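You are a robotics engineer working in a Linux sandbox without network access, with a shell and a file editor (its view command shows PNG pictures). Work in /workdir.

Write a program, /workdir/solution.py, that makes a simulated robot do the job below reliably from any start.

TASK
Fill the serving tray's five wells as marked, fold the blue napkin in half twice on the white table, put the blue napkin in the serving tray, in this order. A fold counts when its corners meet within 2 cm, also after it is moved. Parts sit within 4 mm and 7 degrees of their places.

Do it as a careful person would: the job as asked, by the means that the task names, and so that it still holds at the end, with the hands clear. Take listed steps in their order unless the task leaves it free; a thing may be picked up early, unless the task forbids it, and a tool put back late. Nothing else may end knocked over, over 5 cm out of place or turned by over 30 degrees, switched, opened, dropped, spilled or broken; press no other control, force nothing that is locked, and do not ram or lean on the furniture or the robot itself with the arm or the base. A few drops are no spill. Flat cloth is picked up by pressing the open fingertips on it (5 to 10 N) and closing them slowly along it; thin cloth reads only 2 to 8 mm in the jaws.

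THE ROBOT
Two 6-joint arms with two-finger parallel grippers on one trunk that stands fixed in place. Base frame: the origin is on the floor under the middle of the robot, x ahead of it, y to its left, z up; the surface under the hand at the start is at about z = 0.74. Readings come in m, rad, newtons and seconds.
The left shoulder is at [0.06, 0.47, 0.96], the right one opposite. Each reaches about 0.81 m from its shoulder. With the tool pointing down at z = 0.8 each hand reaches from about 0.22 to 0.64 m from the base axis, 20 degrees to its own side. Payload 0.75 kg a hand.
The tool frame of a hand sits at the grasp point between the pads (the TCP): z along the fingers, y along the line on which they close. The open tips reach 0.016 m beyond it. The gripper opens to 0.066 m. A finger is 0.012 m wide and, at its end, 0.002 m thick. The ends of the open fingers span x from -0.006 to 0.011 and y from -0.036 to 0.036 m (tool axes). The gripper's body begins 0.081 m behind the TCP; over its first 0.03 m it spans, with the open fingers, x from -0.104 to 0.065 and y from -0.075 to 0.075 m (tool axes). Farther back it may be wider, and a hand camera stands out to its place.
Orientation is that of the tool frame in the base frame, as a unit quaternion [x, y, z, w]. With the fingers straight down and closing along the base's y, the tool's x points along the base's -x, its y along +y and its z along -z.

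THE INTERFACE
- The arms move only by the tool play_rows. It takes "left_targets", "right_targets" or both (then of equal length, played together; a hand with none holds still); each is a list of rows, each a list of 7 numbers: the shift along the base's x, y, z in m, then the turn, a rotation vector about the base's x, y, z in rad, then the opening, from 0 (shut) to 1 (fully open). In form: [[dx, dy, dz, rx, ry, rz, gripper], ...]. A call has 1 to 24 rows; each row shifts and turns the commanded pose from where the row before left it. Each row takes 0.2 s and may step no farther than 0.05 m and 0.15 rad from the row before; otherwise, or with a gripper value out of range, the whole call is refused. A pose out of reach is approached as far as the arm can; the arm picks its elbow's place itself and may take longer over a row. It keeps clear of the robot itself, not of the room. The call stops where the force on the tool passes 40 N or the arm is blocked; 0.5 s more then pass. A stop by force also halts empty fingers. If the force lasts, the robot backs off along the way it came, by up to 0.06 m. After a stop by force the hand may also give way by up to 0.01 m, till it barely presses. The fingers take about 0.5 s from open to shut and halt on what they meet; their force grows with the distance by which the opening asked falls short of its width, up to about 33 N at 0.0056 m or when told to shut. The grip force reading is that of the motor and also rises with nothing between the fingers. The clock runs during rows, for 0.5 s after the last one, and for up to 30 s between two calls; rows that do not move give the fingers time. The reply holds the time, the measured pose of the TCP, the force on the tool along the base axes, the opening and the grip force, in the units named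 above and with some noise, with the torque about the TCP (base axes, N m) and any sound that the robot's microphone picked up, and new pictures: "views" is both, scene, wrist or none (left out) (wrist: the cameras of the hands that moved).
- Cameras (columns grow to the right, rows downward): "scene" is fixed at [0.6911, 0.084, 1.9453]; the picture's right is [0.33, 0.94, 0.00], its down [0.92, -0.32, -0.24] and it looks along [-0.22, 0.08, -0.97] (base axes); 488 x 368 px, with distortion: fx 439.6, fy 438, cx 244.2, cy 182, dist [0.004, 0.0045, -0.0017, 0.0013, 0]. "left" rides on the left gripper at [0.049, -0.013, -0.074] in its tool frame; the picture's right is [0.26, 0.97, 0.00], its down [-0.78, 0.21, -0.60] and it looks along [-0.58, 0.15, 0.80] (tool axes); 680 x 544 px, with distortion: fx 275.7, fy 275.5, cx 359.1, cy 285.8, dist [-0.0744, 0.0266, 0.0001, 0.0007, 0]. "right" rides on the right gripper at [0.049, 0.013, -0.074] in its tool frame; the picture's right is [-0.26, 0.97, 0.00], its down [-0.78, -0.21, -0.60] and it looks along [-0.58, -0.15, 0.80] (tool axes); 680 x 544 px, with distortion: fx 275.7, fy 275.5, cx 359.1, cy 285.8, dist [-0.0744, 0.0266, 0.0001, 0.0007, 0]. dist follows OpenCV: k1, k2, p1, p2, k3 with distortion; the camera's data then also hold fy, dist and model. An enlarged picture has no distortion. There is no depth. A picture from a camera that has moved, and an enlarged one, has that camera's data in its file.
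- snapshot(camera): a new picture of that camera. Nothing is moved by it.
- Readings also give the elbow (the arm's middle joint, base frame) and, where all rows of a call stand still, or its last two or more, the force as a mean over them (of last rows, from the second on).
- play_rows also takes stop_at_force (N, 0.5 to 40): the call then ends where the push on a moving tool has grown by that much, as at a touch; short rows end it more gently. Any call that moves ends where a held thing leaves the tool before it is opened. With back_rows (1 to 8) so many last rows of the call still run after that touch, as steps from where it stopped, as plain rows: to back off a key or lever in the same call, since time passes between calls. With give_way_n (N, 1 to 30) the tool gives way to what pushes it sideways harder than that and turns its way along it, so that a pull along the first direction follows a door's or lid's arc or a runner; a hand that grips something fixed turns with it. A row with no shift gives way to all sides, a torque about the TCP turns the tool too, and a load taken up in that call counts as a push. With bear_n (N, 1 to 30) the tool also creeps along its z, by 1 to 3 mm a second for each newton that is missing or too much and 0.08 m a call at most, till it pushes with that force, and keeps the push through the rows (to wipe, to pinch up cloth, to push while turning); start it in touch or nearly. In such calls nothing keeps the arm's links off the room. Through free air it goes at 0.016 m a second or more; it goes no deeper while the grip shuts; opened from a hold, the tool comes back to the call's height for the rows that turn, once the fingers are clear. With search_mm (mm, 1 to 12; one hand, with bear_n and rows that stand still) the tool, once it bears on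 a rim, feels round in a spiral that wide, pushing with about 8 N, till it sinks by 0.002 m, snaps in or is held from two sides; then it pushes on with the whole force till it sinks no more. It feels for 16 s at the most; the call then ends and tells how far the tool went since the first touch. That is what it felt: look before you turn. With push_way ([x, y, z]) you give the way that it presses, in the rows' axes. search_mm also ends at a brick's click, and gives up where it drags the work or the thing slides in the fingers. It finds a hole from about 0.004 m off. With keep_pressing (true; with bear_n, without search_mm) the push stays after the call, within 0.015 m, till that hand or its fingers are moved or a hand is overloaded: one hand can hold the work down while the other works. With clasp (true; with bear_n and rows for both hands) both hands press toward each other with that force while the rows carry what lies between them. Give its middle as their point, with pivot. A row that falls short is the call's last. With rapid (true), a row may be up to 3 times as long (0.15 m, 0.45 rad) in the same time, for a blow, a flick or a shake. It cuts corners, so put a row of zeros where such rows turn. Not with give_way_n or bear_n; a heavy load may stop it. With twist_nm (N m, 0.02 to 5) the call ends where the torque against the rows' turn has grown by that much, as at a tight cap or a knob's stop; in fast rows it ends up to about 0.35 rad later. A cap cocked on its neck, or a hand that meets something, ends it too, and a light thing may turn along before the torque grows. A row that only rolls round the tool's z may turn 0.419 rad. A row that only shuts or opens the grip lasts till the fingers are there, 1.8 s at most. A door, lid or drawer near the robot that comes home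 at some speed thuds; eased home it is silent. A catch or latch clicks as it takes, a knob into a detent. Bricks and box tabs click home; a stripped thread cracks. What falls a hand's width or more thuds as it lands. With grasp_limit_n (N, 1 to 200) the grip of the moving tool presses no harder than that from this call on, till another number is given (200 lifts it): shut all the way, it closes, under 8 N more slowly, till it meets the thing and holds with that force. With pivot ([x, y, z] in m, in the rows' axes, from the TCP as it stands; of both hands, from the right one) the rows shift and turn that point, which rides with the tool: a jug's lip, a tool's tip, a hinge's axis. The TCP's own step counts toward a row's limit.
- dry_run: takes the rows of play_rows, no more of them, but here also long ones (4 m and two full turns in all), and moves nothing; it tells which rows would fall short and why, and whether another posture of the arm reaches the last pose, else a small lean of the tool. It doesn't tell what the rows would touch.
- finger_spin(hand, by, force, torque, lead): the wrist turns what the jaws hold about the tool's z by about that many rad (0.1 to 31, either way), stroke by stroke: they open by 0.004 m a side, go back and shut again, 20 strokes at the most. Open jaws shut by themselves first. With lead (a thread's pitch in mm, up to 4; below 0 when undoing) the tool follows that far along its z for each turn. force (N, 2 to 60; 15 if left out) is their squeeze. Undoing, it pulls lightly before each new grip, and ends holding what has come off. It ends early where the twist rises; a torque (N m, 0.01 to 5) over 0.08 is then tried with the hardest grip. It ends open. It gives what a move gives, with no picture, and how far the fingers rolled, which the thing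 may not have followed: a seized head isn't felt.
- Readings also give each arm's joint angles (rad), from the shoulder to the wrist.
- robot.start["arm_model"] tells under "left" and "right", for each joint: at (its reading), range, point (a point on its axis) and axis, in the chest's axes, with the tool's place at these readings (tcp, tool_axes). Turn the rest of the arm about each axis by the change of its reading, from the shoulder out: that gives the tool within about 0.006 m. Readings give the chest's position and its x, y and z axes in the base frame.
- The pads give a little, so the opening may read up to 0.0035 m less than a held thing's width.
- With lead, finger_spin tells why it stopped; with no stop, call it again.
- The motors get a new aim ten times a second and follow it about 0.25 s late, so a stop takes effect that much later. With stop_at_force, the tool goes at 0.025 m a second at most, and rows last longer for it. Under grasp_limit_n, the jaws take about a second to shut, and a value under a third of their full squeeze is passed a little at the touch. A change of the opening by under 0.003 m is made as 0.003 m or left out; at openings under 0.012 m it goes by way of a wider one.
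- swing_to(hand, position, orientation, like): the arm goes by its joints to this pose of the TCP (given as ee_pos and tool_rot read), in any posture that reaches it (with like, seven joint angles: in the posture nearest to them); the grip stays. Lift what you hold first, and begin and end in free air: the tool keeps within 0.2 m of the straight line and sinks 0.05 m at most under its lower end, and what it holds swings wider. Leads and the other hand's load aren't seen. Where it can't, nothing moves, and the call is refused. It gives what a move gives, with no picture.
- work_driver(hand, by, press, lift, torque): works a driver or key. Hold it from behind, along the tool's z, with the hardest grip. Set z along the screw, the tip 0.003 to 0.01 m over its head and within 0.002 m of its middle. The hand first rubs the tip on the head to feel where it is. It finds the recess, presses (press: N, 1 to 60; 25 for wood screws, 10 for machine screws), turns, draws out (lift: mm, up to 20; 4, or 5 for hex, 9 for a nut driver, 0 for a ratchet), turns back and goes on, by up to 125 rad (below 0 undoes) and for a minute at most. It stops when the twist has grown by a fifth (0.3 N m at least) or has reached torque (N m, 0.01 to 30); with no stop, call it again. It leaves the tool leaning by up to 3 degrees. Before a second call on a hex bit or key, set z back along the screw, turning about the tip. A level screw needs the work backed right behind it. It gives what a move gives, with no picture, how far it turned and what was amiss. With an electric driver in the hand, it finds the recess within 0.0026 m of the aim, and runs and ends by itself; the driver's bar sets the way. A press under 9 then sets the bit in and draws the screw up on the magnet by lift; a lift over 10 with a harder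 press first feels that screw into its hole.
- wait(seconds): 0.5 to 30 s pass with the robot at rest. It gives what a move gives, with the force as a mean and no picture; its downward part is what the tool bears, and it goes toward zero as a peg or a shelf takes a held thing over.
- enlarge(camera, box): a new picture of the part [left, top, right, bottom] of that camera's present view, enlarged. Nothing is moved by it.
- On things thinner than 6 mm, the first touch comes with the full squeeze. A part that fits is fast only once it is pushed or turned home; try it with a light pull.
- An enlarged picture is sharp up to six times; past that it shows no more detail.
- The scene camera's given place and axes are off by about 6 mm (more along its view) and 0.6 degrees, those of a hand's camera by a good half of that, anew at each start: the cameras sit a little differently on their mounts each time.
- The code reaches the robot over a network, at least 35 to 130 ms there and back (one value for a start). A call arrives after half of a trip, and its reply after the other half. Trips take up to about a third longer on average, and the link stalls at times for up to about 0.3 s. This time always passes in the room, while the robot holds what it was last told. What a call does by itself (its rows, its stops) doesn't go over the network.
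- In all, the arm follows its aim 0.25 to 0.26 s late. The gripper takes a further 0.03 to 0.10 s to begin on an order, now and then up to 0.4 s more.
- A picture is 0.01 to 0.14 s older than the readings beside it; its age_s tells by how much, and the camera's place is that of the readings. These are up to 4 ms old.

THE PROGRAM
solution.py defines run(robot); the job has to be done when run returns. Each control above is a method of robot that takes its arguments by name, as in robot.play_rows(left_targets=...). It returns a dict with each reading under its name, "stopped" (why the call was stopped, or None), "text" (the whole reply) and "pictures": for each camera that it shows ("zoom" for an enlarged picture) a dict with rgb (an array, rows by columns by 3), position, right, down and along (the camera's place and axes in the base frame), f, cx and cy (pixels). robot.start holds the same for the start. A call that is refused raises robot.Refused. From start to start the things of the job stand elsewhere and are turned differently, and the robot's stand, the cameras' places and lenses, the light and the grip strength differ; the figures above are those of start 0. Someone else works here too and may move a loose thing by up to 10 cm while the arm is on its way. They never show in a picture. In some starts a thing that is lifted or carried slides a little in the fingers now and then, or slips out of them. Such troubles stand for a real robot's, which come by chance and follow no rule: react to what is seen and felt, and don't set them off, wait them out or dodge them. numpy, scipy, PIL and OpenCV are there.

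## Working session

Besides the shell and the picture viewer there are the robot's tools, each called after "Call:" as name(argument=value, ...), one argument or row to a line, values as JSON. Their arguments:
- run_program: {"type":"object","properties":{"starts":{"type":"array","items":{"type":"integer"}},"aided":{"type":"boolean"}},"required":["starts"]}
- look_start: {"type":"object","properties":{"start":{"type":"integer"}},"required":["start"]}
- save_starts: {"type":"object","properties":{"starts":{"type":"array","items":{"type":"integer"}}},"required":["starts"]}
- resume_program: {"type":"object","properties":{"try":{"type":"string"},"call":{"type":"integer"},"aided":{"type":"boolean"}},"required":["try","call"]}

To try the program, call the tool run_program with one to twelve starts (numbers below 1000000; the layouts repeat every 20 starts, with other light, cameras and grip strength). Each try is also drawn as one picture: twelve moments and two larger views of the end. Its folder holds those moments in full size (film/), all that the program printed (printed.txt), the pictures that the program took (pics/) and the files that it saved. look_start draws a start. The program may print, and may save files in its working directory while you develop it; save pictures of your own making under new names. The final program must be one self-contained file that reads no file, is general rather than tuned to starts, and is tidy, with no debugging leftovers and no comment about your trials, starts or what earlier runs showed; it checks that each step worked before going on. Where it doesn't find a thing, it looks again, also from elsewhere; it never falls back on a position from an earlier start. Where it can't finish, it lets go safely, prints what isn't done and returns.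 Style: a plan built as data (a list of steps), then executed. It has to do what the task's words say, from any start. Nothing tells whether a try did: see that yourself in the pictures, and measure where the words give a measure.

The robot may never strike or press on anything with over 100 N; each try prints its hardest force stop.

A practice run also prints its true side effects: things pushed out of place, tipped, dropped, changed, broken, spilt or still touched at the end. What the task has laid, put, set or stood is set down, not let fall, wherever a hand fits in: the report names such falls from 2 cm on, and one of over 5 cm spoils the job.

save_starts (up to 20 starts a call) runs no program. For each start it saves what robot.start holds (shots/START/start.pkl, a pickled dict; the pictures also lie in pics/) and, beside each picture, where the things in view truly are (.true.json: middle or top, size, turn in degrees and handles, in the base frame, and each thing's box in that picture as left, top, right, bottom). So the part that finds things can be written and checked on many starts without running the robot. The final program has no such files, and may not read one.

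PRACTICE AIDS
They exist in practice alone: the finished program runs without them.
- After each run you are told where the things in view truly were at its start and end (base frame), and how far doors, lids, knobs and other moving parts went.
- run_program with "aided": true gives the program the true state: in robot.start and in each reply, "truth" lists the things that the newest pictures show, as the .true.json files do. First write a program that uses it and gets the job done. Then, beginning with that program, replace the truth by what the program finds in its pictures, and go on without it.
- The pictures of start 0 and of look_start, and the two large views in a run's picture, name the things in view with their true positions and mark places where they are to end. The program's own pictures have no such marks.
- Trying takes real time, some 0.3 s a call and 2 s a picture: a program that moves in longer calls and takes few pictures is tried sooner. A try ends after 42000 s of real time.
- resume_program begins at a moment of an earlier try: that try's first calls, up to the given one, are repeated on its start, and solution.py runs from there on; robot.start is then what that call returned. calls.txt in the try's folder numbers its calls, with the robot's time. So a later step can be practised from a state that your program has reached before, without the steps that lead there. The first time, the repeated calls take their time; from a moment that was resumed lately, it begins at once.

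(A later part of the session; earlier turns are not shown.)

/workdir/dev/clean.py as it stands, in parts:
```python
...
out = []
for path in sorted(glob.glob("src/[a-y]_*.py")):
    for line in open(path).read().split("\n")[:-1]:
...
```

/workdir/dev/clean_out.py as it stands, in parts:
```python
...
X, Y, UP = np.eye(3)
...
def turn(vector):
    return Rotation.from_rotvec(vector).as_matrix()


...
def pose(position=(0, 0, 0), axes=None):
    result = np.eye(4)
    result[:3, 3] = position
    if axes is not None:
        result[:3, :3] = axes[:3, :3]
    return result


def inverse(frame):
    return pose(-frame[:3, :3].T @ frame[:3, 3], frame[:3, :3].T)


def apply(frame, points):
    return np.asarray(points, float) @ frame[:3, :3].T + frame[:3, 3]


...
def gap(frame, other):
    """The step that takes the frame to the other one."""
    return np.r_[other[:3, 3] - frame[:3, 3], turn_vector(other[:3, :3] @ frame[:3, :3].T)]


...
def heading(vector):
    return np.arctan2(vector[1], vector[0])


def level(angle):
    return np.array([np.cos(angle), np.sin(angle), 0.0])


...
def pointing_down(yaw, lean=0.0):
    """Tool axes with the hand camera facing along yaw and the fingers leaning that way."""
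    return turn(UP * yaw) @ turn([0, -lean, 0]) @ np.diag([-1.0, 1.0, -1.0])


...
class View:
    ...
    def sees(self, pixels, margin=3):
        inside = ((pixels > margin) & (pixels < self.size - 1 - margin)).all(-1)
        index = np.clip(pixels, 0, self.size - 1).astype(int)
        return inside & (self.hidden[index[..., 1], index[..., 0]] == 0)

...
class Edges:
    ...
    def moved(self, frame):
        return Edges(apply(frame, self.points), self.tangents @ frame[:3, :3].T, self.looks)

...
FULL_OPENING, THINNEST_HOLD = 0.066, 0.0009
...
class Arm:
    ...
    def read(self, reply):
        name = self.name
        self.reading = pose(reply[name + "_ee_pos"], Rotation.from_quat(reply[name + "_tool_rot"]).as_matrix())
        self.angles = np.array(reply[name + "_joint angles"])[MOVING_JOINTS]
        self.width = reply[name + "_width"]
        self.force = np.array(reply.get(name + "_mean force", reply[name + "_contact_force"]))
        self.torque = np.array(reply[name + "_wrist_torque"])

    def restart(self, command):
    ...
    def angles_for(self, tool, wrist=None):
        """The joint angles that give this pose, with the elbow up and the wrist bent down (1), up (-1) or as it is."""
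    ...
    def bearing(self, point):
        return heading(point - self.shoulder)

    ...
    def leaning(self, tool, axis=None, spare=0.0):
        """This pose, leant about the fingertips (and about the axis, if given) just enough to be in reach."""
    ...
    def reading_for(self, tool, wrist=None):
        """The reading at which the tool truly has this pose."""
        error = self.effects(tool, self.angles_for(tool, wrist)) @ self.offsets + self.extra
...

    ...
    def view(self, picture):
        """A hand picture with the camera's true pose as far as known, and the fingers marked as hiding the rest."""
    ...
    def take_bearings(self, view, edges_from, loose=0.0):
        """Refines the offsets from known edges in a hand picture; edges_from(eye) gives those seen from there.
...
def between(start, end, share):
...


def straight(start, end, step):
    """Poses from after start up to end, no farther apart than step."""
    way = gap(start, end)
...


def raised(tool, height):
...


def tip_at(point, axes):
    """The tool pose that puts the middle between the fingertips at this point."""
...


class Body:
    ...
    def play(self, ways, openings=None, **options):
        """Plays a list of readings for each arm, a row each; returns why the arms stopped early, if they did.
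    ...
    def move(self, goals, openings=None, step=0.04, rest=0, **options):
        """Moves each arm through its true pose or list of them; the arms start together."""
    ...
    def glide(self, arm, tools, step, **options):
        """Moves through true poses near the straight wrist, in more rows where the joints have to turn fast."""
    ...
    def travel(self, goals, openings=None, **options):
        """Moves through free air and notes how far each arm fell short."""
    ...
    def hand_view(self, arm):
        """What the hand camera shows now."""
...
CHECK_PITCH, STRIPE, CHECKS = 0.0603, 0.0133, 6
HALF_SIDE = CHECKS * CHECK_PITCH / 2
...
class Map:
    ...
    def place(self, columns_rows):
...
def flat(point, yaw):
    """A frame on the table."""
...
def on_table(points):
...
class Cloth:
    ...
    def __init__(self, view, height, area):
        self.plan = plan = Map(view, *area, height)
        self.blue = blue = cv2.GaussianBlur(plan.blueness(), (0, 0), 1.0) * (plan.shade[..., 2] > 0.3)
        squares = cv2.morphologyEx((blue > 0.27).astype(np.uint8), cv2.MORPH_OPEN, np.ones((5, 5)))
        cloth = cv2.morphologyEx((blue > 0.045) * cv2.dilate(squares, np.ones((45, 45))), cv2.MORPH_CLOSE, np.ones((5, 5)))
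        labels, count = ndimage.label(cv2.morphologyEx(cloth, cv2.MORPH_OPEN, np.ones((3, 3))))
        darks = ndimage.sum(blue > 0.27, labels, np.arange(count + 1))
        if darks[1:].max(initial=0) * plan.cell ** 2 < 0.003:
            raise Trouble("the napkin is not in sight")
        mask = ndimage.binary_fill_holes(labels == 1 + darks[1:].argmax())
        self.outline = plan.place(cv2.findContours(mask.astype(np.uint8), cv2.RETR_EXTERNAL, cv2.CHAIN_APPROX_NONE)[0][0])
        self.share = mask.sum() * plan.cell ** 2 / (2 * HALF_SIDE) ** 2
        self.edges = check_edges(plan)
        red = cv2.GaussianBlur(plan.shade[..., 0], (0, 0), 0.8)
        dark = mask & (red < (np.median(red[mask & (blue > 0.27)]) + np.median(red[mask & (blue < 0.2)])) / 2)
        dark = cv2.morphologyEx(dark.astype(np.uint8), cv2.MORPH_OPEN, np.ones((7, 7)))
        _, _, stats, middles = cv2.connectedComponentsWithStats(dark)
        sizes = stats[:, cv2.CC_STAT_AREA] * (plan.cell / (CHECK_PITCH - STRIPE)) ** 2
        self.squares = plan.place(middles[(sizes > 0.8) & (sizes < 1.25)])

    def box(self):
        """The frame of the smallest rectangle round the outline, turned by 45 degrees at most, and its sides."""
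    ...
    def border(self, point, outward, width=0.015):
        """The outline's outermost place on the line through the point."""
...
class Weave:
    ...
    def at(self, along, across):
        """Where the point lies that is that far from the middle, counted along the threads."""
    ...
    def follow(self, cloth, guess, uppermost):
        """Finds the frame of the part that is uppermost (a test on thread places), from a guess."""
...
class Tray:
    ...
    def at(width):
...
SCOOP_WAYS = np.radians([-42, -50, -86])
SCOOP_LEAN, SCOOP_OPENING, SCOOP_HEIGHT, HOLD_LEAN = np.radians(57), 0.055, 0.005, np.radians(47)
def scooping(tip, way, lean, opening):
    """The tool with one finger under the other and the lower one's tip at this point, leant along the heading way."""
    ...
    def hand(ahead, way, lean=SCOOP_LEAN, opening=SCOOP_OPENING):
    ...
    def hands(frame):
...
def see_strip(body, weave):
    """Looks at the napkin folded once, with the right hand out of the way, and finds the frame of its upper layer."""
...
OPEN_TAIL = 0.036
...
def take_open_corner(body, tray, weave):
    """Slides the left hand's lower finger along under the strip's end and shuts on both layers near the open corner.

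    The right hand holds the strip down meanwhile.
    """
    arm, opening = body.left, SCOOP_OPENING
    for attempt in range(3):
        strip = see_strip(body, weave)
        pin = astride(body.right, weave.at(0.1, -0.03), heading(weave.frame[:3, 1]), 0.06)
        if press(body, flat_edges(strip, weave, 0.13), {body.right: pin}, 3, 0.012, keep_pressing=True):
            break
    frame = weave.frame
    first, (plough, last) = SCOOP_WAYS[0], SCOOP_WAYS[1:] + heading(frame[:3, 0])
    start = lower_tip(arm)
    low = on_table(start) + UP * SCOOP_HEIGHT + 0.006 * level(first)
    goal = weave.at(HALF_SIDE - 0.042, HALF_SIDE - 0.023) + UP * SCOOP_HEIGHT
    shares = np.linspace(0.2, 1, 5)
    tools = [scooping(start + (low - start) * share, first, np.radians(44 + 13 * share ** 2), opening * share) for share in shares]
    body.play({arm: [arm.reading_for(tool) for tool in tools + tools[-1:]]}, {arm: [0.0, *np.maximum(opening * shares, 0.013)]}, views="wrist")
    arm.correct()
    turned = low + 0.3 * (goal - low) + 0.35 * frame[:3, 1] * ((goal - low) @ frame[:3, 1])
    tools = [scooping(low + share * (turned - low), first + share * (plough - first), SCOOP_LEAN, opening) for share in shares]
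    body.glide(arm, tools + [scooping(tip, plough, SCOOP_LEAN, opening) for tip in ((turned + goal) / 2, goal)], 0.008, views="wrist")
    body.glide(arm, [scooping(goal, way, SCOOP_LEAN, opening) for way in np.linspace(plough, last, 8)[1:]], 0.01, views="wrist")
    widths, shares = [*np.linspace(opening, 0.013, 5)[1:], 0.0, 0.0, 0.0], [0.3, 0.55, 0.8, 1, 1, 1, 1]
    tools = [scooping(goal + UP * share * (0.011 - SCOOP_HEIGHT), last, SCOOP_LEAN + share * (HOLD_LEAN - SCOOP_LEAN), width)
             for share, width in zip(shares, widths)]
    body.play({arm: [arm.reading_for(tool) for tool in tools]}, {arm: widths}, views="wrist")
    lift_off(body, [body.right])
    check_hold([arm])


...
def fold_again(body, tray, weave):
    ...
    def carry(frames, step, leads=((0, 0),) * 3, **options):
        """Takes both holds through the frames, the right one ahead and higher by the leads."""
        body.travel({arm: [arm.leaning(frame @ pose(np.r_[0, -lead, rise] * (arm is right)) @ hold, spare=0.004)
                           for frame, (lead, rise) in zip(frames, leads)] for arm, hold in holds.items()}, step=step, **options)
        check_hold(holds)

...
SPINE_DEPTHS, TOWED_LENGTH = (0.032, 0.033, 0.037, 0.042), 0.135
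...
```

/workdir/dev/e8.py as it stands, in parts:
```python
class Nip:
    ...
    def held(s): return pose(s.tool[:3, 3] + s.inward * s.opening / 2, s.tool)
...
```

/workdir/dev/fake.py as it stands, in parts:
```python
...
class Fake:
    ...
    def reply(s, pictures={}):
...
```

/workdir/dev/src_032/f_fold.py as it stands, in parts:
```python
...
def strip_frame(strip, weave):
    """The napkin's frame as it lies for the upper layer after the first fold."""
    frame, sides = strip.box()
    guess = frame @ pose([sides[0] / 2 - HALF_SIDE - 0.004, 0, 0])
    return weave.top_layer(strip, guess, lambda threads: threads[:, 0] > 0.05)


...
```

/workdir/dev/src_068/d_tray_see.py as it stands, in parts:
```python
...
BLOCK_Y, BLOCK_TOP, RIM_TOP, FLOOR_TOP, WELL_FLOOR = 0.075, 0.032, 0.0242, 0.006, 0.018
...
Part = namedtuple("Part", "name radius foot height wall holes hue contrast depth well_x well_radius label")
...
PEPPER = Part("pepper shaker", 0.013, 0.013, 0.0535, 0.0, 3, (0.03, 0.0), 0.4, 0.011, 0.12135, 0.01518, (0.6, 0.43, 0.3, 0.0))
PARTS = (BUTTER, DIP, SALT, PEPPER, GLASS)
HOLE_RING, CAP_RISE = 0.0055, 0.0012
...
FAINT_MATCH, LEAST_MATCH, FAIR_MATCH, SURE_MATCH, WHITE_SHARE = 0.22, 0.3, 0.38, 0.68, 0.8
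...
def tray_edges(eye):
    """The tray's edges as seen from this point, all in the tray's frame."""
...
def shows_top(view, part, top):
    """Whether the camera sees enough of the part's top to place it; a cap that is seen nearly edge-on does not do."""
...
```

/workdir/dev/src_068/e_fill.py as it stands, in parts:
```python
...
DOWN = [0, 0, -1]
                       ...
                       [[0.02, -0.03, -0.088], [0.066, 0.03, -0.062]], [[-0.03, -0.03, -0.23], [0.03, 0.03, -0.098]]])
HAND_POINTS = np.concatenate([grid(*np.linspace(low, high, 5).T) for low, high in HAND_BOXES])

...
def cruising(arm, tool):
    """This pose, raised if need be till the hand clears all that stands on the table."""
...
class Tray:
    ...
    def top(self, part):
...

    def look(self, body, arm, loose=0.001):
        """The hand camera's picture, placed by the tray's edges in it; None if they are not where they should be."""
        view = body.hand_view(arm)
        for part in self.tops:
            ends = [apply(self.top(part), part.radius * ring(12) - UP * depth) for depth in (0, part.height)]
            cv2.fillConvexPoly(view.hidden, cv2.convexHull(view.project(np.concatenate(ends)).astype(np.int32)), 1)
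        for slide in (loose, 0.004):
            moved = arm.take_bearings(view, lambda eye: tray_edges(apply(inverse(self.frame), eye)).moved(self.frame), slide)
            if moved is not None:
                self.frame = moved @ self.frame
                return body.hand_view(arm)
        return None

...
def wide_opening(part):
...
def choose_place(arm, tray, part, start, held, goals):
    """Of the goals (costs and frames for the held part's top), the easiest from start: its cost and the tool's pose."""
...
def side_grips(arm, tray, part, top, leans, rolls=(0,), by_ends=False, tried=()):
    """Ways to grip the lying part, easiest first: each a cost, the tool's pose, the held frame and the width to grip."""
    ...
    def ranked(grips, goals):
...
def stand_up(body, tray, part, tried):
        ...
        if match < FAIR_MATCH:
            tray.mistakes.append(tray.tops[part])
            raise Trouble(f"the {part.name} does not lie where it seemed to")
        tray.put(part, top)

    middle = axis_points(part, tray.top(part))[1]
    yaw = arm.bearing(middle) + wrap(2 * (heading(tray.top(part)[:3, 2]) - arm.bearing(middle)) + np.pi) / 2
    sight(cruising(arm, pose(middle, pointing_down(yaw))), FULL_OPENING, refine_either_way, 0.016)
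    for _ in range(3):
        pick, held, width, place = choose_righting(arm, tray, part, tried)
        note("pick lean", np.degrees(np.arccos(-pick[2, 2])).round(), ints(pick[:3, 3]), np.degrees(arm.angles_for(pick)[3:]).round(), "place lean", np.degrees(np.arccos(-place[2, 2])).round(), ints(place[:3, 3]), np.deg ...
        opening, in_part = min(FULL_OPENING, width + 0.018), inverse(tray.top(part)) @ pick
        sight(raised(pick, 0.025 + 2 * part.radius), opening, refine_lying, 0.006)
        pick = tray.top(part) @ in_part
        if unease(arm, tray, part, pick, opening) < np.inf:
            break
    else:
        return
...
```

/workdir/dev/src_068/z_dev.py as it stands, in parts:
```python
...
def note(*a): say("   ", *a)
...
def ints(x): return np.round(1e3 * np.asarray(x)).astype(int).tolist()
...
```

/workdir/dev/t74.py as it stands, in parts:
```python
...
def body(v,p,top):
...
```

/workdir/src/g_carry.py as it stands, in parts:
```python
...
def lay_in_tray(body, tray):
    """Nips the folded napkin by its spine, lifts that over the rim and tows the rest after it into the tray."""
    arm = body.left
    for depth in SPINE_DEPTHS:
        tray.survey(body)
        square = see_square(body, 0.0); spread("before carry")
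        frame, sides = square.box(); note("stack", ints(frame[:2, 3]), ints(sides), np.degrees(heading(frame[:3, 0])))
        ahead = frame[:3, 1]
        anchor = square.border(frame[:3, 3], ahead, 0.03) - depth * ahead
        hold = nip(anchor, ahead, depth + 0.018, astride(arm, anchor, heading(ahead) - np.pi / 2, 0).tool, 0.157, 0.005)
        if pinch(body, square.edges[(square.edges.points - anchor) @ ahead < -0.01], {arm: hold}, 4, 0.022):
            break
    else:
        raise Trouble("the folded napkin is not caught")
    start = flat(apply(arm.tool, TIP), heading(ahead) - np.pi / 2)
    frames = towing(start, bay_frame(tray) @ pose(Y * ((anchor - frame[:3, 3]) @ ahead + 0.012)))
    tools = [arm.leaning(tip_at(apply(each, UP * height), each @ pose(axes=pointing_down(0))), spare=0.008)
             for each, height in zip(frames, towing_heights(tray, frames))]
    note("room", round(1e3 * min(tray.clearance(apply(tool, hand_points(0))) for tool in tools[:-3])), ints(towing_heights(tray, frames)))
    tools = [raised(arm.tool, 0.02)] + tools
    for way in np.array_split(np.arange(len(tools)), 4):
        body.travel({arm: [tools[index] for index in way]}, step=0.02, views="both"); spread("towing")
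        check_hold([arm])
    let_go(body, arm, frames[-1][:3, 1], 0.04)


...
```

```bash
cd /workdir && awk 'length>120 {print NR": "$0}' dev/clean_out.py
```

```text
394:             angles[joints] += np.linalg.solve(moves.T @ moves + 1e-5 * np.eye(3), moves.T @ (target - apply(tool, point)))
398:         """Readings that take the fingertips through these points while the wrist's joints turn evenly to these angles."""
406:         """Poses on the straight way from after start up to end; a wide turn goes the way round that the wrist allows."""
616:         """Goes by the joints to a reading, with the wrist bent down (1) or up (-1); by stages if it is refused at one go."""
759:         cloth = cv2.morphologyEx((blue > 0.045) * cv2.dilate(squares, np.ones((45, 45))), cv2.MORPH_CLOSE, np.ones((5, 5)))
765:         self.outline = plan.place(cv2.findContours(mask.astype(np.uint8), cv2.RETR_EXTERNAL, cv2.CHAIN_APPROX_NONE)[0][0])
813:             beyond = [cloth.squares[index[:, axis] * side > 2] + side * CHECK_PITCH / 2 * frame[:3, axis] for side in (-1, 1)]
866: GLASS = Part("juice glass", 0.028, 0.0245, 0.080, 0.0024, 0, (0.05, 0.0), 0.1, 0.009, -0.11246, 0.02733, (-0.46, -0.77, -0.91, 0.4))
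867: DIP = Part("dip pot", 0.025, 0.0215, 0.046, 0.003, 0, (-0.4, -0.3), 0.3, 0.003, -0.04316, 0.02436, (0.09, -0.54, -0.36, 0.25))
868: BUTTER = Part("butter pot", 0.0215, 0.018, 0.042, 0.003, 0, (0.15, -0.9), 0.3, 0.003, 0.02012, 0.02084, (-0.64, -0.76, -0.15, 0.35))
869: SALT = Part("salt shaker", 0.013, 0.013, 0.0535, 0.0, 6, (0.03, 0.0), 0.4, 0.011, 0.07341, 0.01531, (-0.69, -0.91, -1.03, 0.45))
870: PEPPER = Part("pepper shaker", 0.013, 0.013, 0.0535, 0.0, 3, (0.03, 0.0), 0.4, 0.011, 0.12135, 0.01518, (0.6, 0.43, 0.3, 0.0))
904:     """How high a part stands at these places in the tray's frame: on the table, in the bay, on the block or in a well."""
907:     return np.select([in_well, on_tray & (points[:, 1] > BLOCK_Y), on_tray], [WELL_FLOOR + 0.003, BLOCK_TOP, FLOOR_TOP], 0.0)
956:     layers = np.dstack([brown, blue > -0.4, green - red > 0.25, (green - blue > 0.5) & (green > -0.8)]).astype(np.float32)
1004:     rises = (light[:, ::2] - light[:, 1::2]) * np.where(colours[:, 1::2].min(-1) > np.log(WHITE_SHARE * view.white), -1, 1)
1025:     """The log colours just inside and just outside the part's outline after each of the steps, and which are in view."""
1058:     return np.exp(-((colours[..., ::2] - colours[..., 1:2] - part.hue) ** 2).sum(-1) / (0.1 + 0.3 * np.dot(part.hue, part.hue)))
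1062:     """What the glass adds to its match after each of the steps by greying the brown tray; in dim light its rim is faint."""
1104:     """How light the part's side is, from the pictures that show it; lying, it is better lit and gleams along its middle."""
1111:         weights.append(view.sees(pixels).all() * np.clip((np.hypot(*eye[:2]) - part.radius) / np.linalg.norm(eye), 0, 0.37))
1188:             match -= 0.15 * sum(lies(each) == lies(top) and np.linalg.norm(gap(each, local)[:2]) < 0.01 for each in mistakes)
1204: HAND_BOXES = np.array([[[-0.026, -0.076, -0.098], [0.026, 0.076, -0.068]], [[-0.106, -0.023, -0.135], [-0.03, 0.023, -0.092]],
1215:     return np.array([(x, share * (opening / 2 + 0.003 + 0.34 * back), TIP[2] - back) for back in np.arange(0, 0.085, 0.007)
1216:                      for x in np.linspace(-0.002 - 0.35 * back, 0.009 + 0.2 * back, 3) for share in np.linspace(-1, 1, 5)])
1239:     """If the forearm is rolled far round, raises the hand with its wrist as it is and swings it to its parking place."""
1311:             moved = arm.take_bearings(view, lambda eye: tray_edges(apply(inverse(self.frame), eye)).moved(self.frame), slide)
1335:         over = arm.leaning(pose(middle + aside * np.cross(UP, level(arm.bearing(middle))), pointing_down(yaw)), spare=0.03)
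1360:     """What speaks against this pose of the hand at the part: little room and a stretched arm; infinite if it can't be."""
1400:             choices += [(cost + more + 1.5 * abs(lean) + 0.2 * abs(end - roll) + 0.05 * abs(roll - arm.angles[5]), pick, place)
1425:     body.travel({arm: [cruising(arm, arm.tool), cruising(arm, over(0.02)), over(0.02)]}, {arm: wide_opening(part)}, views="wrist")
1438:             return held if shows_top(body.hand_view(arm), part, tray.top(part)) else pose(-Y * apply(held, -UP * part.depth)) @ held
1545:             best = min(best, (cost + 0.15 * np.linalg.norm(arm.angles_for(tool) - angles), tool), key=lambda each: each[0])
1577:     """Ways to grip the lying part, easiest first: each a cost, the tool's pose, the held frame and the width to grip."""
1596:         options = [(choose_place(arm, tray, part, pick, held, goals), cost, pick, held, width) for cost, pick, held, width in grips]
1597:         return [(cost + more, pick, held, width, place) for (more, place), cost, pick, held, width in options if more < np.inf]
1606:         frames = [lying(part, spot, arm.bearing(spot) + np.pi + turned) for spot in spots for turned in (0, -0.7, 0.7, -1.3, 1.3)]
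1607:         options += ranked(grips, [(1.5 + grip[0], frame) for frame in frames for grip in side_grips(arm, tray, part, frame, (32,))[:1]])
1655:     tools = [arm.leaning(tip_at(middle + UP * (part.radius + 0.012), pointing_down(heading(way * top[:3, 2]))), spare=0.02)
1658:     body.travel({arm: [cruising(arm, arm.tool), cruising(arm, tool), raised(tool, 0.03)]}, {arm: opening}, views="wrist")
1696:     """Brings the part into its well; if it is not where it was seen, slides or is lost, it is sought and taken again."""
1739:         sweeper = on_table(anchor) + outward * (width - lag * min(1, (opening - width) / 0.018)) + UP * 0.006 * abs(axes[2, 0])
1785:         body.play({arm: straight(arm.aim, pose(arm.aim[:3, 3] + shift, arm.aim), 0.006) for arm in holds}, bear_n=force, push_way=DOWN)
1790:     """Shuts the pressed fingertips along the cloth; False, with the cloth let go again, if the hold is empty or not sound."""
1792:         widths = {arm: np.r_[np.linspace(each.opening, 0.013, 11), np.zeros(4)][shares] for arm, each in pinches.items()}
1793:         ways = {arm: [nudged(arm.aim, gap(each.at(arm.opening), each.at(width))) for width in widths[arm]] for arm, each in pinches.items()}
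1825:     body.move({arm: [arm.leaning(pose(out * outward + height * UP) @ tools[-1], spare=0.004) for out, height in way_off]}, step=0.015, views="wrist")
1860:     """False if a side of the pinched napkin is too short: what has slid in under the fingers would shorten one layer."""
1911:                              *[hand(0.13, way) for way in np.linspace(*SCOOP_WAYS[1:], 4)], hand(0.13, SCOOP_WAYS[2], HOLD_LEAN, 0)])
1934:     poses = [hands(frame) for frame in [between(origin, top, 0.5), top] + [between(top, start, k / 4) for k in range(1, 5)]]
1958:     sides = apply(inverse(weave.frame), [strip.border(weave.at(0.06, y), way * weave.frame[:3, 0]) for y in (-0.14, 0.1) for way in (-1, 1)])
1970:             weave.follow(strip, frame @ pose([sides[0] / 2 - HALF_SIDE - 0.004, 0, 0]), lambda threads: threads[:, 0] > 0.05)
1988: # Stretches of the way down as the end is laid over. A place tells how far short of its goal and how high the left hand is,
1989: # then how far ahead of it and above it the right hand is. The right hand leaves some slack, or the lower layer would turn.
2013:     tools = [scooping(start + (low - start) * share, first, np.radians(44 + 13 * share ** 2), opening * share) for share in shares]
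2014:     body.play({arm: [arm.reading_for(tool) for tool in tools + tools[-1:]]}, {arm: [0.0, *np.maximum(opening * shares, 0.013)]}, views="wrist")
2017:     tools = [scooping(low + share * (turned - low), first + share * (plough - first), SCOOP_LEAN, opening) for share in shares]
2018:     body.glide(arm, tools + [scooping(tip, plough, SCOOP_LEAN, opening) for tip in ((turned + goal) / 2, goal)], 0.008, views="wrist")
2019:     body.glide(arm, [scooping(goal, way, SCOOP_LEAN, opening) for way in np.linspace(plough, last, 8)[1:]], 0.01, views="wrist")
2021:     tools = [scooping(goal + UP * share * (0.011 - SCOOP_HEIGHT), last, SCOOP_LEAN + share * (HOLD_LEAN - SCOOP_LEAN), width)
2055:     holds = {arm: inverse(origin) @ tip_at(tip + (arm is right) * 0.002 * across, arm.tool) for arm, tip in tips.items()}
2060:                            for frame, (lead, rise) in zip(frames, leads)] for arm, hold in holds.items()}, step=step, **options)
2064:         return flat(weave.at(HALF_SIDE, -HALF_SIDE), heading(weave.frame[:3, 0])) @ pose([-held[0] - 0.001, OPEN_TAIL + back, height])
2108:     frames = [flat(curve(way), heading(curve(way, 1)) - np.pi / 2) @ pose(TOWED_LENGTH * Y) for way in np.arange(0.006, length, 0.012)]
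2173:         body.travel({arm: [cruising(arm, arm.tool), cruising(arm, tool), raised(aside, 0.045)]}, {arm: FULL_OPENING}, views="wrist")
```

```bash
cd /workdir && cp dev/clean_out.py dev/clean_before_tidy.py && cat > dev/tidy1.py <<'EOF'
import glob
F={p:open(p).read() for p in glob.glob('src/[a-y]_*.py')}
def R(a,b):
    hits=[p for p,t in F.items() if a in t]
    assert len(hits)==1 and F[hits[0]].count(a)==1,(a,hits)
    F[hits[0]]=F[hits[0]].replace(a,b)
R('''            angles[joints] += np.linalg.solve(moves.T @ moves + 1e-5 * np.eye(3), moves.T @ (target - apply(tool, point)))''',
  '''            missing = target - apply(tool, point)
            angles[joints] += np.linalg.solve(moves.T @ moves + 1e-5 * np.eye(3), moves.T @ missing)''')
R("Readings that take the fingertips through these points while the wrist's joints turn evenly to these angles.","Readings that take the fingertips through these points while the wrist turns evenly to these angles.")
R("Poses on the straight way from after start up to end; a wide turn goes the way round that the wrist allows.","Poses on the straight way from after start up to end; a wide turn goes round as the wrist allows.")
R("Goes by the joints to a reading, with the wrist bent down (1) or up (-1); by stages if it is refused at one go.","Goes by the joints to a reading, with the wrist bent down (1) or up (-1); by stages if that is refused.")
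R('''        cloth = cv2.morphologyEx((blue > 0.045) * cv2.dilate(squares, np.ones((45, 45))), cv2.MORPH_CLOSE, np.ones((5, 5)))''',
  '''        near_squares = cv2.dilate(squares, np.ones((45, 45)))
        cloth = cv2.morphologyEx((blue > 0.045) * near_squares, cv2.MORPH_CLOSE, np.ones((5, 5)))''')
R('''        self.outline = plan.place(cv2.findContours(mask.astype(np.uint8), cv2.RETR_EXTERNAL, cv2.CHAIN_APPROX_NONE)[0][0])''',
  '''        contours, _ = cv2.findContours(mask.astype(np.uint8), cv2.RETR_EXTERNAL, cv2.CHAIN_APPROX_NONE)
        self.outline = plan.place(contours[0])''')
R('''        self.share = mask.sum() * plan.cell ** 2 / (2 * HALF_SIDE) ** 2\n''','')
R('''side * CHECK_PITCH / 2 * frame[:3, axis] for side in (-1, 1)]''','''side * CHECK_PITCH / 2 * frame[:3, axis]
                      for side in (-1, 1)]''')
t=F['src/d_tray_see.py']; a=t.index('GLASS = Part('); b=t.index('PARTS = (BUTTER')
R(t[a:b],'''GLASS = Part("juice glass", radius=0.028, foot=0.0245, height=0.080, wall=0.0024, holes=0, hue=(0.05, 0.0),
             contrast=0.1, depth=0.009, well_x=-0.11246, well_radius=0.02733, label=(-0.46, -0.77, -0.91, 0.4))
DIP = Part("dip pot", radius=0.025, foot=0.0215, height=0.046, wall=0.003, holes=0, hue=(-0.4, -0.3),
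           contrast=0.3, depth=0.003, well_x=-0.04316, well_radius=0.02436, label=(0.09, -0.54, -0.36, 0.25))
BUTTER = Part("butter pot", radius=0.0215, foot=0.018, height=0.042, wall=0.003, holes=0, hue=(0.15, -0.9),
              contrast=0.3, depth=0.003, well_x=0.02012, well_radius=0.02084, label=(-0.64, -0.76, -0.15, 0.35))
SALT = Part("salt shaker", radius=0.013, foot=0.013, height=0.0535, wall=0.0, holes=6, hue=(0.03, 0.0),
            contrast=0.4, depth=0.011, well_x=0.07341, well_radius=0.01531, label=(-0.69, -0.91, -1.03, 0.45))
PEPPER = Part("pepper shaker", radius=0.013, foot=0.013, height=0.0535, wall=0.0, holes=3, hue=(0.03, 0.0),
              contrast=0.4, depth=0.011, well_x=0.12135, well_radius=0.01518, label=(0.6, 0.43, 0.3, 0.0))
''')
R("How high a part stands at these places in the tray's frame: on the table, in the bay, on the block or in a well.","How high a part stands at these places of the tray's frame: on the table or block, in the bay or a well.")
R('''    return np.select([in_well, on_tray & (points[:, 1] > BLOCK_Y), on_tray], [WELL_FLOOR + 0.003, BLOCK_TOP, FLOOR_TOP], 0.0)''',
  '''    on_block = on_tray & (points[:, 1] > BLOCK_Y)
    return np.select([in_well, on_block, on_tray], [WELL_FLOOR + 0.003, BLOCK_TOP, FLOOR_TOP], 0.0)''')
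R('''    layers = np.dstack([brown, blue > -0.4, green - red > 0.25, (green - blue > 0.5) & (green > -0.8)]).astype(np.float32)''',
  '''    yellow = (green - blue > 0.5) & (green > -0.8)
    layers = np.dstack([brown, blue > -0.4, green - red > 0.25, yellow]).astype(np.float32)''')
R('''    rises = (light[:, ::2] - light[:, 1::2]) * np.where(colours[:, 1::2].min(-1) > np.log(WHITE_SHARE * view.white), -1, 1)''',
  '''    beside_white = colours[:, 1::2].min(-1) > np.log(WHITE_SHARE * view.white)
    rises = (light[:, ::2] - light[:, 1::2]) * np.where(beside_white, -1, 1)''')
R("The log colours just inside and just outside the part's outline after each of the steps, and which are in view.","The log colours just inside and outside the part's outline after each of the steps, and which are in view.")
R('''    return np.exp(-((colours[..., ::2] - colours[..., 1:2] - part.hue) ** 2).sum(-1) / (0.1 + 0.3 * np.dot(part.hue, part.hue)))''',
  '''    astray = colours[..., ::2] - colours[..., 1:2] - part.hue
    return np.exp(-(astray ** 2).sum(-1) / (0.1 + 0.3 * np.dot(part.hue, part.hue)))''')
R("What the glass adds to its match after each of the steps by greying the brown tray; in dim light its rim is faint.","What the glass adds to its match after each step by greying the brown tray; in dim light its rim is faint.")
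R("How light the part's side is, from the pictures that show it; lying, it is better lit and gleams along its middle.","How light the part's side is in the pictures that show it; lying, it is better lit and gleams in the middle.")
R('''        weights.append(view.sees(pixels).all() * np.clip((np.hypot(*eye[:2]) - part.radius) / np.linalg.norm(eye), 0, 0.37))''',
  '''        sideways = (np.hypot(*eye[:2]) - part.radius) / np.linalg.norm(eye)
        weights.append(view.sees(pixels).all() * np.clip(sideways, 0, 0.37))''')
R('''np.linalg.norm(gap(each, local)[:2]) < 0.01 for each in mistakes)''','''np.linalg.norm(gap(each, local)[:2]) < 0.01
                                for each in mistakes)''')
t=F['src/e_fill.py']; a=t.index('HAND_BOXES = '); b=t.index('HAND_POINTS = ')
R(t[a:b],'''HAND_BOXES = np.array([[[-0.026, -0.076, -0.098], [0.026, 0.076, -0.068]],
                       [[-0.106, -0.023, -0.135], [-0.03, 0.023, -0.092]],
                       [[0.02, -0.03, -0.088], [0.066, 0.03, -0.062]],
                       [[-0.03, -0.03, -0.23], [0.03, 0.03, -0.098]]])
''')
R('''TIP[2] - back) for back in np.arange(0, 0.085, 0.007)
                     for x in np.linspace(-0.002 - 0.35 * back, 0.009 + 0.2 * back, 3) for share in np.linspace(-1, 1, 5)])''',
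  '''TIP[2] - back)
                     for back in np.arange(0, 0.085, 0.007)
                     for x in np.linspace(-0.002 - 0.35 * back, 0.009 + 0.2 * back, 3)
                     for share in np.linspace(-1, 1, 5)])''')
R("If the forearm is rolled far round, raises the hand with its wrist as it is and swings it to its parking place.","If the forearm is rolled far round, raises the hand with its wrist as it is and swings it out of the way.")
R('''arm.take_bearings(view, lambda eye: tray_edges(apply(inverse(self.frame), eye)).moved(self.frame), slide)''','''arm.take_bearings(view, self.edges_from, slide)''')
R('''    def look(self, body, arm, loose=0.001):''','''    def edges_from(self, eye):
        return tray_edges(apply(inverse(self.frame), eye)).moved(self.frame)

    def look(self, body, arm, loose=0.001):''')
R('''        over = arm.leaning(pose(middle + aside * np.cross(UP, level(arm.bearing(middle))), pointing_down(yaw)), spare=0.03)''',
  '''        beside = middle + aside * np.cross(UP, level(arm.bearing(middle)))
        over = arm.leaning(pose(beside, pointing_down(yaw)), spare=0.03)''')
R("What speaks against this pose of the hand at the part: little room and a stretched arm; infinite if it can't be.","What speaks against this pose of the hand at the part: little room, a stretched arm; infinite if it can't be.")
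R('''            choices += [(cost + more + 1.5 * abs(lean) + 0.2 * abs(end - roll) + 0.05 * abs(roll - arm.angles[5]), pick, place)
''','''            cost += 1.5 * abs(lean) + 0.05 * abs(roll - arm.angles[5])
            choices += [(cost + more + 0.2 * abs(end - roll), pick, place)
''')
R('''cruising(arm, over(0.02)), over(0.02)]}, {arm: wide_opening(part)}, views="wrist")''','''cruising(arm, over(0.02)), over(0.02)]},
                {arm: wide_opening(part)}, views="wrist")''')
R('''            return held if shows_top(body.hand_view(arm), part, tray.top(part)) else pose(-Y * apply(held, -UP * part.depth)) @ held''',
  '''            if shows_top(body.hand_view(arm), part, tray.top(part)):
                return held
            return pose(-Y * apply(held, -UP * part.depth)) @ held''')
R('''            best = min(best, (cost + 0.15 * np.linalg.norm(arm.angles_for(tool) - angles), tool), key=lambda each: each[0])''',
  '''            cost += 0.15 * np.linalg.norm(arm.angles_for(tool) - angles)
        if cost < best[0]:
            best = cost, tool''')
R("Ways to grip the lying part, easiest first: each a cost, the tool's pose, the held frame and the width to grip.","Ways to grip the lying part, easiest first: each a cost, the tool's pose, the held frame and its width.")
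R('''        options = [(choose_place(arm, tray, part, pick, held, goals), cost, pick, held, width) for cost, pick, held, width in grips]
        return [(cost + more, pick, held, width, place) for (more, place), cost, pick, held, width in options if more < np.inf]''',
  '''        places = [choose_place(arm, tray, part, pick, held, goals) for _, pick, held, _ in grips]
        return [(cost + more, *grip, place) for (cost, *grip), (more, place) in zip(grips, places) if more < np.inf]''')
R('''arm.bearing(spot) + np.pi + turned) for spot in spots for turned in (0, -0.7, 0.7, -1.3, 1.3)]
        options += ranked(grips, [(1.5 + grip[0], frame) for frame in frames for grip in side_grips(arm, tray, part, frame, (32,))[:1]])''',
  '''arm.bearing(spot) + np.pi + turned)
                  for spot in spots for turned in (0, -0.7, 0.7, -1.3, 1.3)]
        options += ranked(grips, [(1.5 + grip[0], frame)
                                  for frame in frames for grip in side_grips(arm, tray, part, frame, (32,))[:1]])''')
R('''    tools = [arm.leaning(tip_at(middle + UP * (part.radius + 0.012), pointing_down(heading(way * top[:3, 2]))), spare=0.02)
             for way in (1, -1)]''','''    above = middle + UP * (part.radius + 0.012)
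    tools = [arm.leaning(tip_at(above, pointing_down(heading(way * top[:3, 2]))), spare=0.02) for way in (1, -1)]''')
R('''cruising(arm, tool), raised(tool, 0.03)]}, {arm: opening}, views="wrist")''','''cruising(arm, tool), raised(tool, 0.03)]},
                {arm: opening}, views="wrist")''')
R("Brings the part into its well; if it is not where it was seen, slides or is lost, it is sought and taken again.","Brings the part into its well; if it is not where it was seen, slides or is lost, it is sought again.")
R('''        sweeper = on_table(anchor) + outward * (width - lag * min(1, (opening - width) / 0.018)) + UP * 0.006 * abs(axes[2, 0])''',
  '''        swept = width - lag * min(1, (opening - width) / 0.018)
        sweeper = on_table(anchor) + outward * swept + UP * 0.006 * abs(axes[2, 0])''')
R('''        body.play({arm: straight(arm.aim, pose(arm.aim[:3, 3] + shift, arm.aim), 0.006) for arm in holds}, bear_n=force, push_way=DOWN)''',
  '''        ways = {arm: straight(arm.aim, pose(shift) @ arm.aim, 0.006) for arm in holds}
        body.play(ways, bear_n=force, push_way=DOWN)''')
R("Shuts the pressed fingertips along the cloth; False, with the cloth let go again, if the hold is empty or not sound.","Shuts the pressed fingertips along the cloth; False, with the cloth let go, if a hold is empty or not sound.")
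R('''np.zeros(4)][shares] for arm, each in pinches.items()}''','''np.zeros(4)][shares]
                  for arm, each in pinches.items()}''')
R('''for width in widths[arm]] for arm, each in pinches.items()}''','''for width in widths[arm]]
                for arm, each in pinches.items()}''')
R('''    body.move({arm: [arm.leaning(pose(out * outward + height * UP) @ tools[-1], spare=0.004) for out, height in way_off]}, step=0.015, views="wrist")''',
  '''    away = [arm.leaning(pose(out * outward + height * UP) @ tools[-1], spare=0.004) for out, height in way_off]
    body.move({arm: away}, step=0.015, views="wrist")''')
R("False if a side of the pinched napkin is too short: what has slid in under the fingers would shorten one layer.","False if a side of the pinched napkin is too short: what has slid under the fingers would shorten a layer.")
R('''np.linspace(*SCOOP_WAYS[1:], 4)], hand(0.13, SCOOP_WAYS[2], HOLD_LEAN, 0)])''','''np.linspace(*SCOOP_WAYS[1:], 4)],
                             hand(0.13, SCOOP_WAYS[2], HOLD_LEAN, 0)])''')
R('''    poses = [hands(frame) for frame in [between(origin, top, 0.5), top] + [between(top, start, k / 4) for k in range(1, 5)]]''',
  '''    frames = [between(origin, top, 0.5)] + [between(top, start, share) for share in np.linspace(0, 1, 5)]
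    poses = [hands(frame) for frame in frames]''')
R('''    sides = apply(inverse(weave.frame), [strip.border(weave.at(0.06, y), way * weave.frame[:3, 0]) for y in (-0.14, 0.1) for way in (-1, 1)])''',
  '''    borders = [strip.border(weave.at(0.06, y), way * weave.frame[:3, 0]) for y in (-0.14, 0.1) for way in (-1, 1)]
    sides = apply(inverse(weave.frame), borders)''')
R('''            weave.follow(strip, frame @ pose([sides[0] / 2 - HALF_SIDE - 0.004, 0, 0]), lambda threads: threads[:, 0] > 0.05)''',
  '''            guess = frame @ pose([sides[0] / 2 - HALF_SIDE - 0.004, 0, 0])
            weave.follow(strip, guess, lambda threads: threads[:, 0] > 0.05)''')
R('''# Stretches of the way down as the end is laid over. A place tells how far short of its goal and how high the left hand is,
# then how far ahead of it and above it the right hand is. The right hand leaves some slack, or the lower layer would turn.''',
  '''# Stretches of the way down as the end is laid over. A place tells how far short of its goal and how high the left hand
# is, then how far ahead of it and above it the right hand is. That one leaves slack, or the lower layer would turn.''')
R('''np.radians(44 + 13 * share ** 2), opening * share) for share in shares]
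    body.play({arm: [arm.reading_for(tool) for tool in tools + tools[-1:]]}, {arm: [0.0, *np.maximum(opening * shares, 0.013)]}, views="wrist")''',
  '''np.radians(44 + 13 * share ** 2), opening * share)
             for share in shares]
    widths = [0.0, *np.maximum(opening * shares, 0.013)]
    body.play({arm: [arm.reading_for(tool) for tool in tools + tools[-1:]]}, {arm: widths}, views="wrist")''')
R('''first + share * (plough - first), SCOOP_LEAN, opening) for share in shares]
    body.glide(arm, tools + [scooping(tip, plough, SCOOP_LEAN, opening) for tip in ((turned + goal) / 2, goal)], 0.008, views="wrist")''',
  '''first + share * (plough - first), SCOOP_LEAN, opening)
             for share in shares]
    tools += [scooping(tip, plough, SCOOP_LEAN, opening) for tip in ((turned + goal) / 2, goal)]
    body.glide(arm, tools, 0.008, views="wrist")''')
R('''    body.glide(arm, [scooping(goal, way, SCOOP_LEAN, opening) for way in np.linspace(plough, last, 8)[1:]], 0.01, views="wrist")''',
  '''    tools = [scooping(goal, way, SCOOP_LEAN, opening) for way in np.linspace(plough, last, 8)[1:]]
    body.glide(arm, tools, 0.01, views="wrist")''')
R('''    widths, shares = [*np.linspace(opening, 0.013, 5)[1:], 0.0, 0.0, 0.0], [0.3, 0.55, 0.8, 1, 1, 1, 1]
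    tools = [scooping(goal + UP * share * (0.011 - SCOOP_HEIGHT), last, SCOOP_LEAN + share * (HOLD_LEAN - SCOOP_LEAN), width)
             for share, width in zip(shares, widths)]''',
  '''    widths, shares = [*np.linspace(opening, 0.013, 5)[1:], 0.0, 0.0, 0.0], np.array([0.3, 0.55, 0.8, 1, 1, 1, 1])
    rises, leans = shares * (0.011 - SCOOP_HEIGHT), SCOOP_LEAN + shares * (HOLD_LEAN - SCOOP_LEAN)
    tools = [scooping(goal + UP * rise, last, lean, width) for rise, lean, width in zip(rises, leans, widths)]''')
R('''(arm is right) * 0.002 * across, arm.tool) for arm, tip in tips.items()}''','''(arm is right) * 0.002 * across, arm.tool)
             for arm, tip in tips.items()}''')
R('''        body.travel({arm: [arm.leaning(frame @ pose(np.r_[0, -lead, rise] * (arm is right)) @ hold, spare=0.004)
                           for frame, (lead, rise) in zip(frames, leads)] for arm, hold in holds.items()}, step=step, **options)''',
  '''        goals = {arm: [arm.leaning(frame @ pose(np.r_[0, -lead, rise] * (arm is right)) @ hold, spare=0.004)
                       for frame, (lead, rise) in zip(frames, leads)] for arm, hold in holds.items()}
        body.travel(goals, step=step, **options)''')
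R('''        return flat(weave.at(HALF_SIDE, -HALF_SIDE), heading(weave.frame[:3, 0])) @ pose([-held[0] - 0.001, OPEN_TAIL + back, height])''',
  '''        corner = flat(weave.at(HALF_SIDE, -HALF_SIDE), heading(weave.frame[:3, 0]))
        return corner @ pose([-held[0] - 0.001, OPEN_TAIL + back, height])''')
R('''pose(TOWED_LENGTH * Y) for way in np.arange(0.006, length, 0.012)]''','''pose(TOWED_LENGTH * Y)
              for way in np.arange(0.006, length, 0.012)]''')
R('''cruising(arm, tool), raised(aside, 0.045)]}, {arm: FULL_OPENING}, views="wrist")''','''cruising(arm, tool), raised(aside, 0.045)]},
                    {arm: FULL_OPENING}, views="wrist")''')
R('''        self.torque = np.array(reply[name + "_wrist_torque"])\n''','')
R('''    for attempt in range(3):
        strip = see_strip(body, weave)''','''    for _ in range(3):
        strip = see_strip(body, weave)''')
R('''frame, sides = square.box(); note("stack", ints(frame[:2, 3]), ints(sides),''','''frame, _ = square.box(); note("stack", ints(frame[:2, 3]), ints(square.box()[1]),''')
for p,t in F.items(): open(p,'w').write(t)
EOF
python3 dev/tidy1.py && python3 dev/clean.py dev/clean_out.py && awk 'length>120 {print NR": "$0}' dev/clean_out.py; python3 dev/unused.py dev/clean_out.py; grep -n "\.force\|\.share\|\.torque" dev/clean_out.py; tail -45 dev/clean_out.py
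```

```text
clean 2269 lines; longest 120 ; left over: []
unused local take_open_corner tray
unused local fold_again tray
235:        self.share = self.count / max(visible.sum(), 1)
319:        self.force = np.array(reply.get(name + "_mean force", reply[name + "_contact_force"]))
478:        if fit.share > self.mount_share and fit.count > 40:
479:            self.mount, self.mount_share = nudged(self.mount, fit.x * spread), fit.share
521:        if fit.count < 25 or fit.share < (0.3 if np.linalg.norm(fit.x) < 2 else 0.55) or np.linalg.norm(fit.x) > 6:
990:    if fit.share < 0.45:
            return
        body.travel({arm: aside}, step=0.012)
        body.travel({arm: tool}, {arm: 2 * part.radius + 0.003}, step=0.003, views="wrist")
        body.grip({arm: wide_opening(part)}, rows=2)


def check_tray(body, tray):
    """Looks whether the parts are still in their wells and the napkin lies flat within the rim."""
    tray.survey(body)
    square = see_square(body, FLOOR_TOP)
    local = apply(inverse(tray.frame), square.outline) - BAY_MIDDLE
    if len(tray.seated) < len(PARTS):
        raise Trouble("a part has left its well")
    if (abs(local[:, :2]) - BAY_HALF).max() > 0.015:
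        raise Trouble("the napkin lies over the tray's rim")


# ---------------------------------------------------------------- the plan

Step = namedtuple("Step", "what action things")


def make_plan():
    weave = Weave()
    return [Step("find the tray and its parts", get_bearings, ()),
            *[Step(f"stand the {part.name} in its well", fill_well, (part,)) for part in PARTS],
            Step("fold the napkin in half", fold_once, (weave,)),
            Step("take the folded napkin's open corner", take_open_corner, (weave,)),
            Step("fold the napkin in half again", fold_again, (weave,)),
            Step("lay the napkin in the tray", lay_in_tray, ()),
            *[Step(f"see that the {part.name} still stands upright", straighten, (part,)) for part in (SALT, PEPPER)],
            Step("check the filled tray", check_tray, ())]


def run(robot):
    body, tray, plan = Body(robot), Tray(), make_plan()
    for index, step in enumerate(plan):
        try:
            step.action(body, tray, *step.things)
        except (Trouble, robot.Refused) as trouble:
            print(f"Stopped: {trouble}.\nNot done: {'; '.join(each.what for each in plan[index:])}.")
            with suppress(Trouble, robot.Refused):
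                stand_down(body)
            return
        print(f"Done: {step.what}.")
```

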